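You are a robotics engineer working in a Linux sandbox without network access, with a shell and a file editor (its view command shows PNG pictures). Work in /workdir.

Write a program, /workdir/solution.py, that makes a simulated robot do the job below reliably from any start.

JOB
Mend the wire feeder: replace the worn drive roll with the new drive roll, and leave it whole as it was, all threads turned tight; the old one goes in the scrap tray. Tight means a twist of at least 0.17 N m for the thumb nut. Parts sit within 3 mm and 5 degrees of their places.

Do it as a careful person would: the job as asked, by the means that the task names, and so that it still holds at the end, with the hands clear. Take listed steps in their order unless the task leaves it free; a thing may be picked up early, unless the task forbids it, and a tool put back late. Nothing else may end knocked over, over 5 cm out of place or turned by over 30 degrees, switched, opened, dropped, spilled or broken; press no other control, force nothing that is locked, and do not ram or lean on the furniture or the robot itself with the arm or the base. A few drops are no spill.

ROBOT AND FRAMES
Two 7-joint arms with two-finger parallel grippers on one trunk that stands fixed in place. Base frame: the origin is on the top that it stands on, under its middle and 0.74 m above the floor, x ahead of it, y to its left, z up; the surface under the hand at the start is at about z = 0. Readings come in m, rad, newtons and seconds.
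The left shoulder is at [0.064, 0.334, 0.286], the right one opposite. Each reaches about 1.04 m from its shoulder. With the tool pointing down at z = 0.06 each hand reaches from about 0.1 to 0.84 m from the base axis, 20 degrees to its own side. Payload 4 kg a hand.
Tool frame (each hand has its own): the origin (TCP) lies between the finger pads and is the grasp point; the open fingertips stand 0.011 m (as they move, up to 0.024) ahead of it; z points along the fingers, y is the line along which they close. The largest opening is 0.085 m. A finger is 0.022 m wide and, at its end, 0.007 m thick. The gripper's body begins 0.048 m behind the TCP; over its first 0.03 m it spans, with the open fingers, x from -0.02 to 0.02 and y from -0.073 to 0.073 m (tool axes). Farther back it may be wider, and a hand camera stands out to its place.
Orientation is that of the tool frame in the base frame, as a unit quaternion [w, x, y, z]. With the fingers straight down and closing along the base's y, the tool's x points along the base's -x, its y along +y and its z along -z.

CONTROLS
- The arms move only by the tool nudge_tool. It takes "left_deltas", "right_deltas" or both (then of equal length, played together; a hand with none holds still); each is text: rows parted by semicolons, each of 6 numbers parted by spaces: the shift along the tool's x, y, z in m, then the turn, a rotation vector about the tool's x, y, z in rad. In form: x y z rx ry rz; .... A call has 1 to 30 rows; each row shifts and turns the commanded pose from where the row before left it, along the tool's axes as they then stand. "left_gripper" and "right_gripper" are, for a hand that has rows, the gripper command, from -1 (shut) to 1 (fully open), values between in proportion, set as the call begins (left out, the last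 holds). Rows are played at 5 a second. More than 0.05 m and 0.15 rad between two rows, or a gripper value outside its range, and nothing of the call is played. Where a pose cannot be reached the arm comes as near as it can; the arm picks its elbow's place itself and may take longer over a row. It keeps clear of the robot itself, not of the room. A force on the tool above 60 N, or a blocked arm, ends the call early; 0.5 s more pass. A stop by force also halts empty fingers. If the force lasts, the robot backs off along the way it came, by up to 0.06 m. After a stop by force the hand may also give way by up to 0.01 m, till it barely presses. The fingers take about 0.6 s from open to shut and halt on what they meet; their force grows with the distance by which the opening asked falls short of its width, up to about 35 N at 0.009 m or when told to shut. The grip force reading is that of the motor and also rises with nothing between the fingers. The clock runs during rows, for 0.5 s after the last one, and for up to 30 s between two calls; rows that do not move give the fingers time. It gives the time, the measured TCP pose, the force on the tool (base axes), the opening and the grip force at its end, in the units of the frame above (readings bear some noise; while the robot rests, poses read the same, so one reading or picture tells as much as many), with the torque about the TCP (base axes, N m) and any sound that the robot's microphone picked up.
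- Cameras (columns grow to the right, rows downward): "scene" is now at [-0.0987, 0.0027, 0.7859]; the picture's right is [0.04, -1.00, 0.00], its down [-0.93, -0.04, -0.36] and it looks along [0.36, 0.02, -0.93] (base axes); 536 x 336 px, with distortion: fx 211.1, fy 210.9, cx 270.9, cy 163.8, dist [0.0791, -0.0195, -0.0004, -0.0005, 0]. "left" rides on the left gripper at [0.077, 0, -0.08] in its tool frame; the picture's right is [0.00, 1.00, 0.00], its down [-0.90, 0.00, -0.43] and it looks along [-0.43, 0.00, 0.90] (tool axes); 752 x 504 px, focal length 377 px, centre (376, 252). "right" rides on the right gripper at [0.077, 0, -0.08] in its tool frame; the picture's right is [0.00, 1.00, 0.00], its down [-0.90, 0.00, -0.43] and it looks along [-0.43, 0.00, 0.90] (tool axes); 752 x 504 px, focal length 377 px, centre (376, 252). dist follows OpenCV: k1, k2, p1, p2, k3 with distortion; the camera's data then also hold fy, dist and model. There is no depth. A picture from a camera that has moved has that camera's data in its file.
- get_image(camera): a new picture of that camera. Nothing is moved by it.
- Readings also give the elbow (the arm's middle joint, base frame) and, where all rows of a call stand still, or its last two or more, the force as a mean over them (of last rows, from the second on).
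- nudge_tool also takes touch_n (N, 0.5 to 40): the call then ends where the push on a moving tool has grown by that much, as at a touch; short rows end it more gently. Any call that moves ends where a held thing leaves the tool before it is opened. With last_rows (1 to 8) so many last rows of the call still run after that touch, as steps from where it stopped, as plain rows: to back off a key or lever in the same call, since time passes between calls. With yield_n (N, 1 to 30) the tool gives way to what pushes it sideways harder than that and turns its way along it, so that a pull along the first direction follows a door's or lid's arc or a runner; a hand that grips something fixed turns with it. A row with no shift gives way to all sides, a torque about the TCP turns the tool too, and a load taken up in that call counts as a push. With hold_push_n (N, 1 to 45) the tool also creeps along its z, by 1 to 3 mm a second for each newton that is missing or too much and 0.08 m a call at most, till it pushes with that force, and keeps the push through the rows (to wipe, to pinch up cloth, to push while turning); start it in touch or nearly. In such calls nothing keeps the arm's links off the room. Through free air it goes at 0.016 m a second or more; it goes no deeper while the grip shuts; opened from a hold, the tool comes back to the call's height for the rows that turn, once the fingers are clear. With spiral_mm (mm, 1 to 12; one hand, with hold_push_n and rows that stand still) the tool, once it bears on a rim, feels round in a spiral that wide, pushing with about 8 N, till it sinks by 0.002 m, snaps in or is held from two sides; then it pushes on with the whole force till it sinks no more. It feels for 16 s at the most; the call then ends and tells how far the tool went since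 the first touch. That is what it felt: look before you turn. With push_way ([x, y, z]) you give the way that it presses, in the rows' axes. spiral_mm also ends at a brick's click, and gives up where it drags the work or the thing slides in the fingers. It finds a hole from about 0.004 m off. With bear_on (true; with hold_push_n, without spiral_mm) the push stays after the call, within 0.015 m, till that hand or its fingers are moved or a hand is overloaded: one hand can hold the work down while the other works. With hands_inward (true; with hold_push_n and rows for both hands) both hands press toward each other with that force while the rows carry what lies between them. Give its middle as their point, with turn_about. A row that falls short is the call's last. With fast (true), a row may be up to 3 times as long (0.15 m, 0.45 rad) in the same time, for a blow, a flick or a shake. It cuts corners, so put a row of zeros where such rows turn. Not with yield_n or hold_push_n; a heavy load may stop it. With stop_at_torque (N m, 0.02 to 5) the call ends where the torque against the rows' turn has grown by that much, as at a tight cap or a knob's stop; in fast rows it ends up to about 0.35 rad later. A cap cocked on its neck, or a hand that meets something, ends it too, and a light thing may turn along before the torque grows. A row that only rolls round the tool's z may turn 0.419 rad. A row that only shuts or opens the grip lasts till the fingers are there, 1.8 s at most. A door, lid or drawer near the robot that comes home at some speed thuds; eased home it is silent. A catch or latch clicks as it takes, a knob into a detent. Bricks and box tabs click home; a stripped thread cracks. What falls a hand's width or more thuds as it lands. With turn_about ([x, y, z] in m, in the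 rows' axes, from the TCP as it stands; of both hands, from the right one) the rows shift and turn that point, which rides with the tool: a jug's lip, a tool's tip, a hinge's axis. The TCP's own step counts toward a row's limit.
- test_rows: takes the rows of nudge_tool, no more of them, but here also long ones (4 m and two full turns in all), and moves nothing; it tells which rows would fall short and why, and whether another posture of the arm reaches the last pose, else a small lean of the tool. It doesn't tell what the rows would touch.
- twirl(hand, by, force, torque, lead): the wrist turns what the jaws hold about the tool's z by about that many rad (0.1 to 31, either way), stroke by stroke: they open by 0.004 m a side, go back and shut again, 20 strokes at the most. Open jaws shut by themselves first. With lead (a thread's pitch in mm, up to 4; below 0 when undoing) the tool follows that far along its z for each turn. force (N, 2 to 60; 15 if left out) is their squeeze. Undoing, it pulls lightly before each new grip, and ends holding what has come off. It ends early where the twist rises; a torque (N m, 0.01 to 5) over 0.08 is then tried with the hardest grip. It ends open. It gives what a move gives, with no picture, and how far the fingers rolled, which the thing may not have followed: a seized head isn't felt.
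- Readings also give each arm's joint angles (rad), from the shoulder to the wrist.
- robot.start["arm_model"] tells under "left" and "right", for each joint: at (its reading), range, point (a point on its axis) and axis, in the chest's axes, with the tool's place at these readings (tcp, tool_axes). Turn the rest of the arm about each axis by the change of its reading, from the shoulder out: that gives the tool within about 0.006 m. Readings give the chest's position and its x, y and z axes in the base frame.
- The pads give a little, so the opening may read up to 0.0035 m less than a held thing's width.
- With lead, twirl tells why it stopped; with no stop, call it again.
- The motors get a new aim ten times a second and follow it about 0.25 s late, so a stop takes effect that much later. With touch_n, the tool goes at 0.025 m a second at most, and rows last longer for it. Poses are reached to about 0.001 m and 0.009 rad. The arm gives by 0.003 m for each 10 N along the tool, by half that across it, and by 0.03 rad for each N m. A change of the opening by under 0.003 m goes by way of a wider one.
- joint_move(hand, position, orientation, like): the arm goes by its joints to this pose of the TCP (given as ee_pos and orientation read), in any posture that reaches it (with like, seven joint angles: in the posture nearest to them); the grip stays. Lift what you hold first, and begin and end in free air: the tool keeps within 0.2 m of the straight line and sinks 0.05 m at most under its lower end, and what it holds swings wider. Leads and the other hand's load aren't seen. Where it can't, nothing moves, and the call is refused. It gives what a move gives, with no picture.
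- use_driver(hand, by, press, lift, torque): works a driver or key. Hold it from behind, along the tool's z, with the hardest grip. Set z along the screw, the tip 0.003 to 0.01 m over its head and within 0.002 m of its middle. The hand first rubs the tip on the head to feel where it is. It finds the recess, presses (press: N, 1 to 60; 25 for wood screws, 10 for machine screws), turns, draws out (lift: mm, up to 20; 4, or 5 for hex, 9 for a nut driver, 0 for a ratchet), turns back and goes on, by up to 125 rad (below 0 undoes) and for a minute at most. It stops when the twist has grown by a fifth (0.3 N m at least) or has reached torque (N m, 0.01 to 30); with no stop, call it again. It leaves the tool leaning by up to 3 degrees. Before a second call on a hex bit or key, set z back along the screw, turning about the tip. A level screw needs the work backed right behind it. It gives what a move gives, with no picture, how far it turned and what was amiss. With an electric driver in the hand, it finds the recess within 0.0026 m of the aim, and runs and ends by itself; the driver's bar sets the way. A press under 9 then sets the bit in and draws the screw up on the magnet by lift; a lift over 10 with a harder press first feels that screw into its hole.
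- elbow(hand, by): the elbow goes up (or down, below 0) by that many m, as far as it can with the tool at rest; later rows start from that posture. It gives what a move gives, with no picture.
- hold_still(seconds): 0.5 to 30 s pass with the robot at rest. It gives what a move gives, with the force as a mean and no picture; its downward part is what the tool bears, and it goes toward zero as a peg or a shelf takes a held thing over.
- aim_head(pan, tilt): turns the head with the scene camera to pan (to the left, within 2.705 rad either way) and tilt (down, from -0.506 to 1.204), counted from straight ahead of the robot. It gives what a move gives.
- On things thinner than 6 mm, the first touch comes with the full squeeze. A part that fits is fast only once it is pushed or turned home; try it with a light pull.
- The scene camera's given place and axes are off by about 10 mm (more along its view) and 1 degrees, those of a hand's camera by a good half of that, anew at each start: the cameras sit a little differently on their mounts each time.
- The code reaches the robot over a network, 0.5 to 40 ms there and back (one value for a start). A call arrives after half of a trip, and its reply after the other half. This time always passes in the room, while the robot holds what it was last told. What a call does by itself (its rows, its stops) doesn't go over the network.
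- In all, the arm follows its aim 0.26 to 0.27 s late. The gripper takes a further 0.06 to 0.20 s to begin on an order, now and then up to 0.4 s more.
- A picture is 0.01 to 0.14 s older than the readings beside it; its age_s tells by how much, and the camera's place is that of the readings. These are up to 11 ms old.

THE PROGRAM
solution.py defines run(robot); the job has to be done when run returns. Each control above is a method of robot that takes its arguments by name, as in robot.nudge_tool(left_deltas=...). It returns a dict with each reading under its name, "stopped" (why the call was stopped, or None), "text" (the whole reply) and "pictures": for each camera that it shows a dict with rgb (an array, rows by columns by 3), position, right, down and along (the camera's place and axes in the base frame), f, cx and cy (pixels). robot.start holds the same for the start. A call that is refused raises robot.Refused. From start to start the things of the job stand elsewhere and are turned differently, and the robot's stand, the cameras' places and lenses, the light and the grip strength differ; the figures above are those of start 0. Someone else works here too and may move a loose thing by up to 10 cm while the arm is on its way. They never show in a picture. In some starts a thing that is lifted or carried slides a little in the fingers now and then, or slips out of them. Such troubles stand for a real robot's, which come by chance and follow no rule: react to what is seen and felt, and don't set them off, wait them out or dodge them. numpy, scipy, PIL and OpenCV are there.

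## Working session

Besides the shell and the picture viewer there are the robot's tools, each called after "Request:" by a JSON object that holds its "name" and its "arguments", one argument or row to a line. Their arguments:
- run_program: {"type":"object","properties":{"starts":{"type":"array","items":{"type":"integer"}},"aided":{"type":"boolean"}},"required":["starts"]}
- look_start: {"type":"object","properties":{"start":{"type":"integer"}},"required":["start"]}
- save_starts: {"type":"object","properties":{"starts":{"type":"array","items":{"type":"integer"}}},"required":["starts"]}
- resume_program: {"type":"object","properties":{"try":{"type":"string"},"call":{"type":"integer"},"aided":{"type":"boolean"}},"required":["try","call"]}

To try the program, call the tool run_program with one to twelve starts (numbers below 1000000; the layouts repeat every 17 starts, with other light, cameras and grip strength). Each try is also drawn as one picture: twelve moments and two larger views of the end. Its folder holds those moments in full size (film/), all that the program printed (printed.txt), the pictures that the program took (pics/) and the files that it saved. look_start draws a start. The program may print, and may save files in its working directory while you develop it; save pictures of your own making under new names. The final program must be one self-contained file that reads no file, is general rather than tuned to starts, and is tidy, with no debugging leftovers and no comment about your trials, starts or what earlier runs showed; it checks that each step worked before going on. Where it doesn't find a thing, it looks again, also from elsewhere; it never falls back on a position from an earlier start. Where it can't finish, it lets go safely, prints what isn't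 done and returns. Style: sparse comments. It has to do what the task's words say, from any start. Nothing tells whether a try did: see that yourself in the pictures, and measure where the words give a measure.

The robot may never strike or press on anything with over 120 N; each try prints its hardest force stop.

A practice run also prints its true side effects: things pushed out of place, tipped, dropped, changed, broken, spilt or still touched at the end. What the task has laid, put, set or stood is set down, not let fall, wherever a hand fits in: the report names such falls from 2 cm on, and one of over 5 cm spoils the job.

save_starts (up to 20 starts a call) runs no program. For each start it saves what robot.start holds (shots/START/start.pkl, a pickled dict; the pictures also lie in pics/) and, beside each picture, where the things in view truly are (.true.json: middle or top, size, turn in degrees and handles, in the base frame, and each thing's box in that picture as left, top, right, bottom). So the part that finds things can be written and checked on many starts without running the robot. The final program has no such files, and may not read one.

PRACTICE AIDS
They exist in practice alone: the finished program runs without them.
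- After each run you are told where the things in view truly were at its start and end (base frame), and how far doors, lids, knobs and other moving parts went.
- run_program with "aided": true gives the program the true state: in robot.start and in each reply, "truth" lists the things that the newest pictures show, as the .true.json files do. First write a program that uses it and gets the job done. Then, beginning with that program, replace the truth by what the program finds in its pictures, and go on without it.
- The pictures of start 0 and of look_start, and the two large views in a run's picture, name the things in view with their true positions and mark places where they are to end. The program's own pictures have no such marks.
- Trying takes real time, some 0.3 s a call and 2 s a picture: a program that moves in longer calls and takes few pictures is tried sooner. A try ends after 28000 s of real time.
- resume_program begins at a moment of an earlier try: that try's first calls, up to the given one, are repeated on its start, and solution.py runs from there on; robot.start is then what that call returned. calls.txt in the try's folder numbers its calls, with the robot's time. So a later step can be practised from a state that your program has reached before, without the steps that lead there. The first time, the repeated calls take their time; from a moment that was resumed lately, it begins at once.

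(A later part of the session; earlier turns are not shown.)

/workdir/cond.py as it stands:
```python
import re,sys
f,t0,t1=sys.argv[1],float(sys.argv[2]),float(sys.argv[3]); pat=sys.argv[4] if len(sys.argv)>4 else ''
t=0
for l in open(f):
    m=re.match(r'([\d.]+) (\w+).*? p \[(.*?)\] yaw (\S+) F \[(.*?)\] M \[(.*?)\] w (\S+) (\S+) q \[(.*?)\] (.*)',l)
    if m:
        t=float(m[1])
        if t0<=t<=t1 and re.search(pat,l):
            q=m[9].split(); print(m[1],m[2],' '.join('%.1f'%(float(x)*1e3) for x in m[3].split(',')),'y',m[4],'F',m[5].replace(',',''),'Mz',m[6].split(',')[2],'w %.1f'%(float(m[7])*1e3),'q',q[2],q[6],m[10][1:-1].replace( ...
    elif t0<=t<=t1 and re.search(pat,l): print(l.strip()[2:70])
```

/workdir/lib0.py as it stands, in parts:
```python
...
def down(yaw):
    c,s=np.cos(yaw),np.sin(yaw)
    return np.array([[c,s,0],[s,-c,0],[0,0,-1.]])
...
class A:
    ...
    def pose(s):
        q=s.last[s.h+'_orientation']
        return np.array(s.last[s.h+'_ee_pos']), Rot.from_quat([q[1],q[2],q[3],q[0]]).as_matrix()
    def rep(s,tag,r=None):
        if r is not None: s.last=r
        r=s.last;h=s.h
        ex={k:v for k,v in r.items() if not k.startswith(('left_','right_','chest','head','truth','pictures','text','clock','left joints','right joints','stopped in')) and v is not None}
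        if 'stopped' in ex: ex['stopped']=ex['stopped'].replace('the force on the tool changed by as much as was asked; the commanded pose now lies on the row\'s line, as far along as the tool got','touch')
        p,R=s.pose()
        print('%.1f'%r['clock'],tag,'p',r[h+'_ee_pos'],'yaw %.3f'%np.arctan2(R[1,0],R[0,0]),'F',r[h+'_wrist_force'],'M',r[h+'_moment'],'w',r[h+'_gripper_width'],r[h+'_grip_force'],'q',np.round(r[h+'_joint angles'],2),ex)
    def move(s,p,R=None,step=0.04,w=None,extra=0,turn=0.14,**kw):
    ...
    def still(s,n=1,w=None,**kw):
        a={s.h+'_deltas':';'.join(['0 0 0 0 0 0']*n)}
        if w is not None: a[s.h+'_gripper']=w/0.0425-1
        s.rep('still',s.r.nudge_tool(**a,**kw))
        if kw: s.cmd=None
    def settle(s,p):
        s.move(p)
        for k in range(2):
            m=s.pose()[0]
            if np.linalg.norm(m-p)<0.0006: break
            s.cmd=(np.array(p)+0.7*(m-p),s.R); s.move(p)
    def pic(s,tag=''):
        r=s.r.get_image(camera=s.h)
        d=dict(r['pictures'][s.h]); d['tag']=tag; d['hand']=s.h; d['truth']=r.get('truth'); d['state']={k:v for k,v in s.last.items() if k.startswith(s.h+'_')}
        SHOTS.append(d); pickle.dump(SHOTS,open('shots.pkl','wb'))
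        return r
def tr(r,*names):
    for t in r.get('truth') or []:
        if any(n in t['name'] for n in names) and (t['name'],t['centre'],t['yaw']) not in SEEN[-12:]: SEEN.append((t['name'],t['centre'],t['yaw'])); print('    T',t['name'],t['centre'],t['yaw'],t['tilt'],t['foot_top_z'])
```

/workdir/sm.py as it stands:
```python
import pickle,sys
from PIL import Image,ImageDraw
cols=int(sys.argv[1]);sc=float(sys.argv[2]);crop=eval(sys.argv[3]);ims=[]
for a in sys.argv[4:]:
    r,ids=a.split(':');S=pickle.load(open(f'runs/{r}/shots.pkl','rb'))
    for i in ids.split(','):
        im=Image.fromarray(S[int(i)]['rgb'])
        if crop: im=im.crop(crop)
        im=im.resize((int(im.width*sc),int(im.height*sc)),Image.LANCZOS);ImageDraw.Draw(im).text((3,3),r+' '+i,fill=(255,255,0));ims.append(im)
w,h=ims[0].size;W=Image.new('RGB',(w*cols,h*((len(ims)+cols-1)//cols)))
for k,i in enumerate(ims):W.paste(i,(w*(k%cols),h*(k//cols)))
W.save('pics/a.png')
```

View /workdir/pics/b.png

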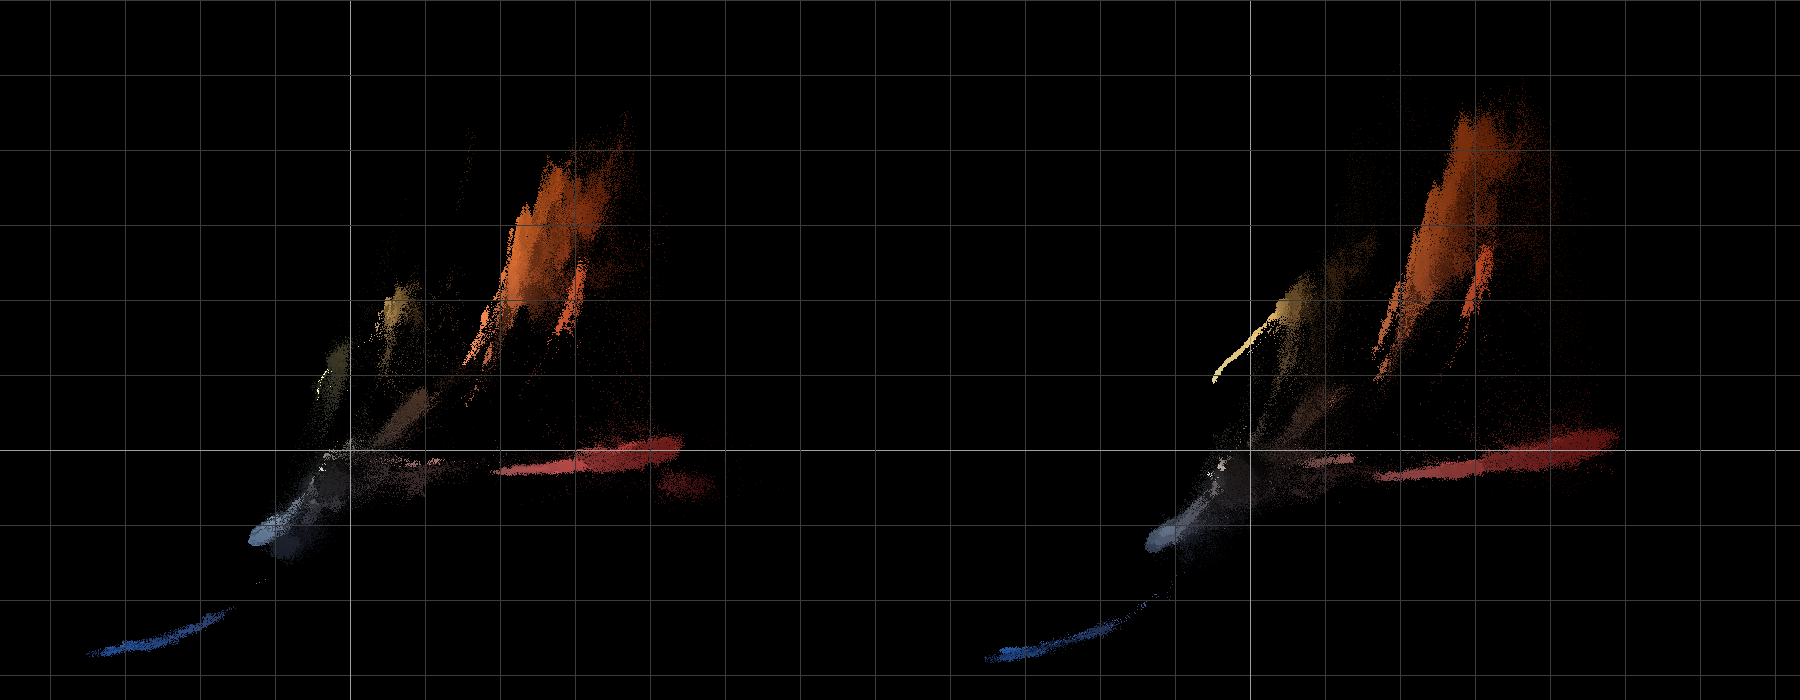

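View /workdir/pics/a.png

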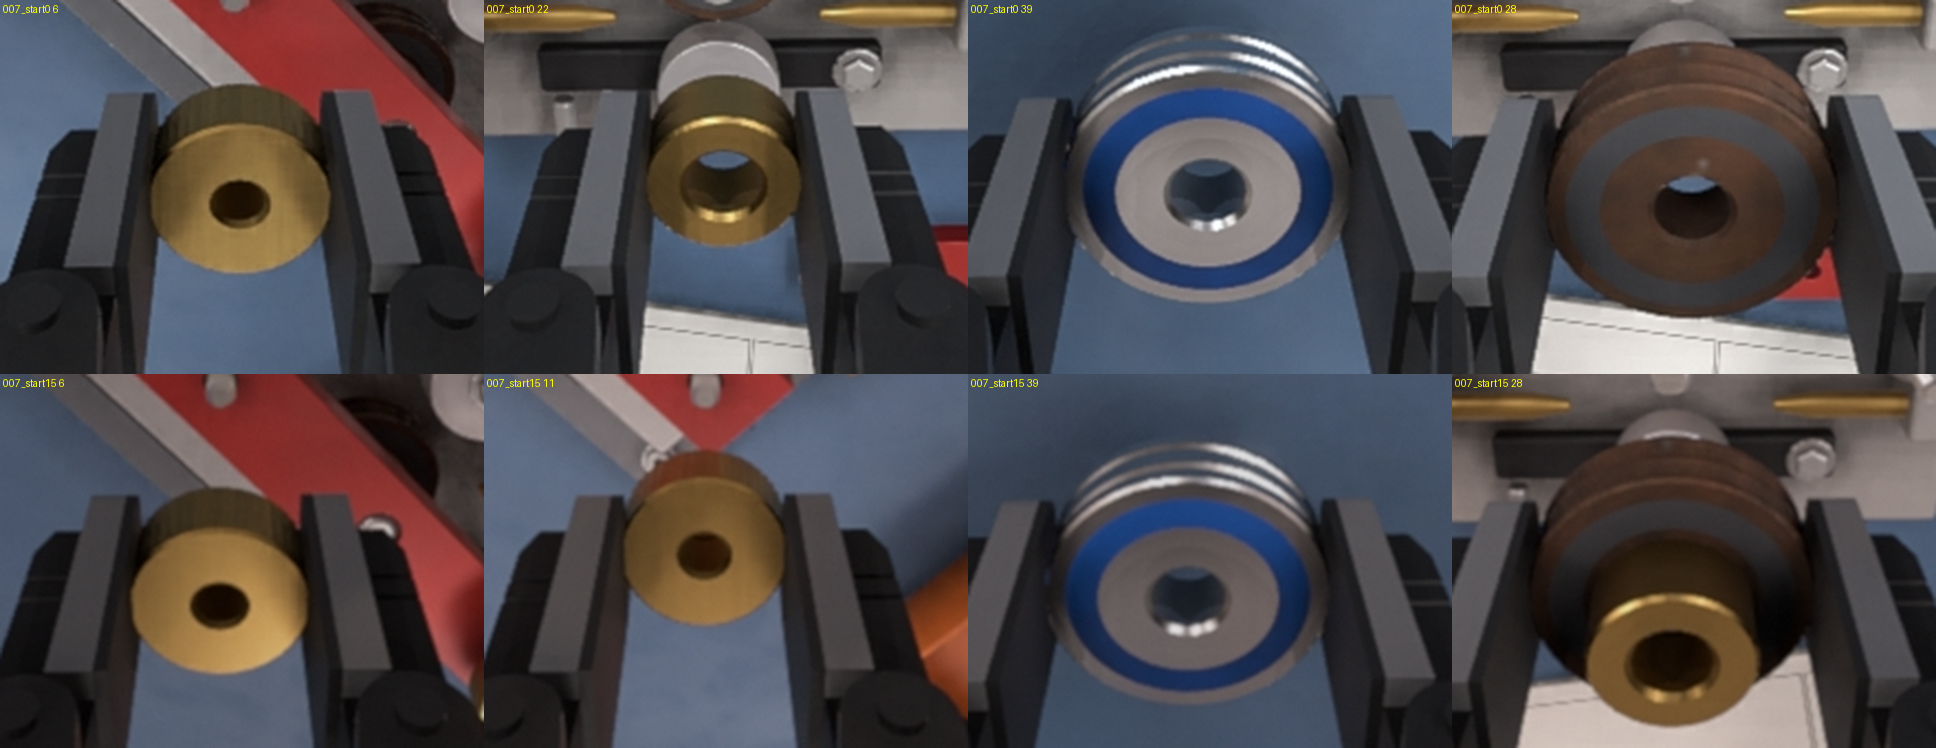

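```bash
cd /workdir; grep -n "^3[78][0-9]\." runs/007_start0/printed.txt | cut -c1-90 | tail -22 | head -14; awk '$2>378 && $2<392' runs/007_start0/calls.txt | tr '\n' ';'; cat > e.py <<'E'
def run(robot):
    a=A(robot,'left'); b=A(robot,'right')
    Z=lambda p,z:np.array([p[0],p[1],z])
    a.move(Z(a.pose()[0],0.2),down(-np.pi/2))
    a.rep('elbow',robot.elbow(hand='left',by=0.3)); print(a.last['text'][-200:]); a.cmd=None
    b.move([0.3,-0.55,0.35],down(np.pi))
    b.move([0.3,-0.36,0.25],Rot.from_rotvec([1.1,0,0]).as_matrix()@down(np.pi))
    b.move([0.33,-0.33,0.22],Rot.from_rotvec([1.3,0,0]).as_matrix()@down(np.pi))
    for name,p,w,z in (('nut',[0.3,0.001],0.04,0.0255),('collar',[0.3,0.12],0.04,0.0255),('roll',[0.325,0.197],0.056,0.024),('bridge',[0.365,-0.05],0.042,0.0255)):
        a.move(Z(p,0.16),down(-np.pi/2),w=w); a.settle(Z(p,0.05)); a.move(Z(p,z),step=0.004,touch_n=4); a.still(1,w=0); a.move(Z(p,0.16))
        a.move([0.27,-0.25,0.22]); b.last=a.last; tr(b.pic(name),name)
        a.move([0.27,-0.25,0.22],Rot.from_rotvec([-1.1,0,0]).as_matrix()@down(-np.pi/2)); b.pic(name)
        a.move(Z(p,0.16),down(-np.pi/2)); a.move(Z(p,0.04)); a.move(Z(p,0.02),step=0.003,touch_n=3); a.still(1,w=w); a.move(Z(p,0.16))
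    print(robot.test_rows(left_deltas='0 0 -0.1 0 0 0')['text'])
    a.rep('elbow',robot.elbow(hand='left',by=0.3))
    r=robot.aim_head(pan=0.5,tilt=1.2); print(list(r['pictures']))
E
cat lib0.py e.py > solution.py
```

```text
219:370.5 move err [ 0.3 -0.4 -0.5] p [0.2203, -0.1504, 0.1095] yaw -3.138 F [0.2, 0.1, 0.
220:371.5 move err [-0.9 -1.   0.5] p [0.1791, -0.151, 0.1105] yaw -3.138 F [-0.1, -0.3, 0
221:372.7 move err [ 1.7 -1.4 -0.3] p [0.2717, -0.1514, 0.1097] yaw -3.138 F [0.1, 0.0, 0.
222:375.7 move err [ 0.5 -0.7 -0.2] p [0.2205, -0.1507, 0.1198] yaw -1.571 F [-0.6, 0.0, -
223:376.7 move err [ 0.4 -0.6  0.4] p [0.2204, -0.1506, 0.1604] yaw -1.568 F [-0.3, -0.8, 
224:379.8 move err [ 2.1 -1.4 -0.2] p [0.3271, 0.1956, 0.1598] yaw 3.140 F [-0.6, 0.9, 0.7
225:381.0 move err [ 0.  -0.7  0.5] p [0.325, 0.1963, 0.0705] yaw -3.140 F [0.1, -0.1, 0.5
226:381.8 move err [-0.5 -0.8  0.3] p [0.3245, 0.1962, 0.0403] yaw -3.140 F [-0.4, 0.1, 0.
227:382.5 move err [ 0.3 -1.1 -0.4] p [0.3253, 0.1959, 0.0396] yaw -3.140 F [-0.5, -0.3, -
228:383.3 move err [0.1 1.  0.4] p [0.3251, 0.198, 0.0404] yaw -3.140 F [-0.3, 0.4, -0.5] 
229:385.0 move err [-0.1  0.9 -0.5] p [0.3249, 0.1979, 0.0235] yaw -3.142 F [0.1, -0.9, -0
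230:386.1 still p [0.325, 0.198, 0.0237] yaw -3.142 F [0.4, 0.3, -0.3] M [0.02, 0.02, 0.0]
231:387.5 move err [-0.3  1.3 -0.5] p [0.3247, 0.1983, 0.0595] yaw -3.142 F [0.9, -0.1, -1
233:388.7 move err [ 0.2 -0.3 -1.9] p [0.3252, 0.1967, 0.1581] yaw -3.142 F [-0.4, 0.2, -0
219 379.8 s nudge_tool;220 379.8 s get_image;221 381.0 s nudge_tool;222 381.0 s get_image;223 381.8 s nudge_tool;224 382.5 s nudge_tool;225 383.3 s nudge_tool;226 385.0 s nudge_tool;227 386.1 s nudge_tool;228 387.5 s nudge_tool;229 387.5 s get_image;230 388.7 s nudge_tool;231 391.5 s nudge_tool;
```

Request:
{"name": "resume_program", "arguments": {
  "try": "007_start0",
  "call": 218,
  "aided": true
}}

```text
start 0: the program ran to its end; ended at 477 s after 72 calls; force stops 0; side effects: none; picture: runs/009_start0/film.png
truly, at the start (base frame, m): new drive roll middle [0.325, 0.197, 0.006], turned 49.0 degrees; bearing bridge middle [0.22, -0.15, 0.072], turned -90.0 degrees; thumb nut middle [0.22, -0.095, 0.085], turned -90.0 degrees; thumb nut middle [0.22, -0.205, 0.085], turned -90.0 degrees; worn drive roll middle [0.22, -0.15, 0.048], turned -90.0 degrees; scrap top [0.22, -0.41, 0.004], turned -87.0 degrees; leaflet middle [0.498, -0.108, 0.133], turned -101.0 degrees; scrap tray middle [0.22, -0.41, 0.015], turned -87.0 degrees
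truly, at the end (base frame, m): new drive roll middle [0.324, 0.198, 0.006], turned 48.0 degrees; spacer collar middle [0.3, 0.12, 0.006], turned -1.0 degrees; bearing bridge middle [0.364, -0.05, 0.005], turned -90.0 degrees; thumb nut middle [0.3, 0.0, 0.009], turned -1.0 degrees; thumb nut middle [0.3, 0.058, 0.009], turned 13.0 degrees; worn drive roll middle [0.223, -0.392, 0.01], turned -89.0 degrees; scrap top [0.22, -0.41, 0.004], turned -87.0 degrees; leaflet middle [0.498, -0.108, 0.133], turned -101.0 degrees; scrap tray middle [0.22, -0.41, 0.015], turned -87.0 degrees
4] M [-0.03, 0.0, 0.01] w 0.0422 0.1 q [ 0.37  0.95 -0.9   1.68  0.88  0.96 -0.03] {}
454.4 move err [0.2 0.3 0.9] p [0.3652, -0.0497, 0.0509] yaw -1.574 F [1.0, 0.2, -0.5] M [0.02, -0.02, -0.02] w 0.0422 0.0 q [ 0.38  0.95 -0.9   1.68  0.88  0.96 -0.04] {}
455.1 move err [-0.9  0.3 -0.4] p [0.3641, -0.0497, 0.0496] yaw -1.574 F [-0.2, 0.0, 0.1] M [0.03, -0.04, -0.04] w 0.0422 0.0 q [ 0.38  0.95 -0.9   1.68  0.89  0.96 -0.04] {}
457.1 move err [-1.4 -0.2  0. ] p [0.3636, -0.0502, 0.0255] yaw -1.574 F [0.7, 0.1, 0.1] M [0.01, 0.01, -0.04] w 0.0422 0.1 q [ 0.4   0.98 -0.86  1.7   0.92  0.91 -0.07] {}
458.7 still p [0.3636, -0.0501, 0.0254] yaw -1.574 F [-0.3, 0.5, -1.2] M [-0.06, 0.0, 0.03] w 0.0259 34.9 q [ 0.4   0.98 -0.86  1.7   0.92  0.91 -0.07] {}
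460.2 move err [-1.9  1.2 -0.3] p [0.3631, -0.0488, 0.1597] yaw -1.574 F [-0.5, -1.2, -0.6] M [-0.02, -0.02, -0.02] w 0.0259 34.8 q [ 0.32  0.8  -1.02  1.58  0.72  1.18  0.08] {}
461.9 move err [ 0.   0.9 -0.2] p [0.27, -0.2491, 0.2198] yaw -1.574 F [-0.8, 0.8, -0.6] M [-0.01, 0.04, 0.02] w 0.0259 34.8 q [ 0.91  0.96 -0.91  0.89  0.7   1.54  0.  ] {}
    T bearing bridge [0.27, -0.249, 0.199] -90.0 0 [0.194, 0.204]
464.9 move err [-1.2  1.2  0.5] p [0.2688, -0.2488, 0.2205] yaw -1.569 F [0.7, 0.0, -0.8] M [0.02, -0.03, 0.0] w 0.0259 34.7 q [ 0.71  0.6  -0.35  2.1   0.72 -0.62 -0.17] {}
467.9 move err [-3.2  0.8  0.9] p [0.3618, -0.0492, 0.1609] yaw -1.574 F [-0.4, -0.4, -1.3] M [-0.01, -0.01, -0.01] w 0.0259 34.7 q [ 0.31  0.81 -1.05  1.58  0.74  1.2   0.06] {}
469.0 move err [-2.9 -0.4  1.4] p [0.3621, -0.0504, 0.0414] yaw -1.574 F [-0.3, 0.1, -0.7] M [0.0, 0.01, 0.0] w 0.0259 35.3 q [ 0.38  0.97 -0.9   1.69  0.91  0.95 -0.06] {}
470.9 move err [-1.1  0.   6. ] p [0.3639, -0.05, 0.026] yaw -1.574 F [0.0, -0.1, 0.0] M [0.01, -0.02, -0.01] w 0.0259 35.1 q [ 0.39  0.99 -0.87  1.69  0.93  0.92 -0.08] {'stopped': 'stopped in row 7 (left hand): touch'}
471.9 still p [0.364, -0.05, 0.0259] yaw -1.572 F [-0.2, 0.7, -0.3] M [-0.03, -0.01, 0.02] w 0.0425 0.0 q [ 0.39  0.99 -0.87  1.69  0.93  0.92 -0.08] {}
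473.4 move err [-1.1  0.2 -0.1] p [0.3639, -0.0498, 0.1599] yaw -1.574 F [0.1, -0.2, 0.0] M [0.02, 0.0, 0.01] w 0.0425 0.1 q [ 0.32  0.8  -1.03  1.57  0.73  1.19  0.08] {}
every row is in reach
475.5 elbow p [0.3641, -0.0501, 0.1599] yaw -1.574 F [-0.4, -0.6, -0.5] M [0.03, -0.02, 0.01] w 0.0425 0.0 q [ 0.68  0.59 -0.34  1.59  0.22  1.    0.49] {'left hand out of reach, approached as far as the arm can': 'row 1'}
[]
```

```bash
cd /workdir; grep -c . runs/008_start0/printed.txt; grep -A8 -m1 elbow runs/008_start0/printed.txt | cut -c1-250; python3 cond.py runs/008_start0/printed.txt 0 1000 'reach'; python3 sm.py 4 1.2 '(176,100,576,420)' 008_start0:0,2,4,6,1,3,5,7
```

```text
grep: runs/008_start0/printed.txt: No such file or directory
grep: runs/008_start0/printed.txt: No such file or directory
Traceback (most recent call last):
  File "/workdir/cond.py", line 4, in <module>
    for l in open(f):
             ~~~~^^^
FileNotFoundError: [Errno 2] No such file or directory: 'runs/008_start0/printed.txt'
Traceback (most recent call last):
  File "/workdir/sm.py", line 5, in <module>
    r,ids=a.split(':');S=pickle.load(open(f'runs/{r}/shots.pkl','rb'))
                                     ~~~~^^^^^^^^^^^^^^^^^^^^^^^^^^^^
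FileNotFoundError: [Errno 2] No such file or directory: 'runs/008_start0/shots.pkl'
```

View /workdir/pics/a.png

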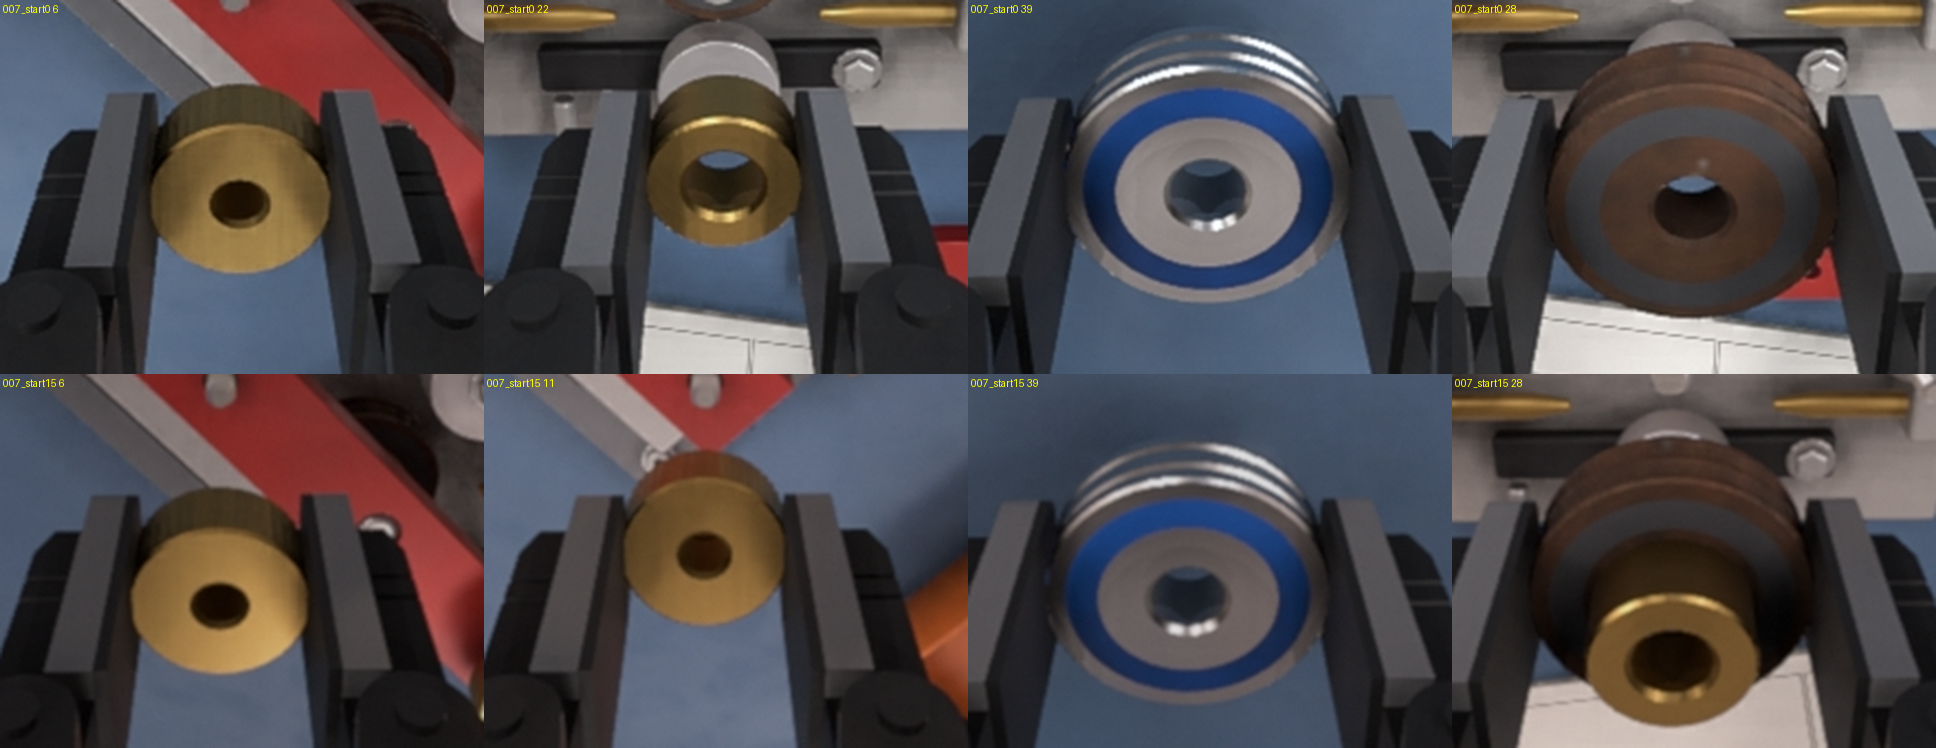

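```bash
cd /workdir; head -9 runs/009_start0/printed.txt | cut -c1-250; python3 cond.py runs/009_start0/printed.txt 0 1000 'reach'; python3 sm.py 4 1.1 '(176,100,576,420)' 009_start0:0,2,4,6,1,3,5,7
```

```text
377.4 move err [ 2.1 -0.9  2.2] p [0.2224, -0.1516, 0.2022] yaw -1.571 F [1.7, 0.3, -0.8] M [-0.03, 0.01, 0.03] w 0.0542 0.0 q [ 1.    0.6  -0.4   1.44  0.24  1.16  0.13] {}
378.6 elbow p [0.2221, -0.1509, 0.201] yaw -1.571 F [-0.3, 0.2, 0.2] M [0.01, -0.01, -0.01] w 0.0542 0.0 q [ 1.1   0.57 -0.24  1.44  0.14  1.15  0.21] {'left hand out of reach, approached as far as the arm can': 'row 1'}
, 1.339, -0.159, 1.679, -1.627]
right_elbow: [0.1267, -0.3876, 0.6985]
chest position: [0.0, 0.0, 0.2858]
chest axes: [[1.0, 0.0, 0.0], [0.0, 1.0, 0.0], [0.0, 0.0, 1.0]]
head pan, tilt: [0.042, 1.201]
380.5 move err [-1.2 -1.1 -0.1] p [0.2988, -0.5511, 0.3499] yaw 3.142 F [-0.5, -0.4, -0.9] M [0.03, -0.02, 0.0] w 0.0853 0.1 q [-0.15  0.02  0.62  1.7  -0.01  1.42 -2.37] {}
382.6 move err [ 0.4  2.  -1. ] p [0.3004, -0.358, 0.249] yaw 3.139 F [0.4, 0.0, -1.4] M [0.06, -0.03, -0.03] w 0.0853 0.1 q [-0.5   0.57  0.57  2.04 -0.66  1.76 -1.68] {}
378.6 elbow 222.1 -150.9 201.0 y -1.571 F -0.3 0.2 0.2 Mz  -0.01 w 54.2 q -0.24 0.21 'left hand out of reach, approached as far as the arm can': 'row 1'
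ery row is in reach
475.5 elbow 364.1 -50.1 159.9 y -1.574 F -0.4 -0.6 -0.5 Mz  0.01 w 42.5 q -0.34 0.49 'left hand out of reach, approached as far as the arm can': 'row 1'
```

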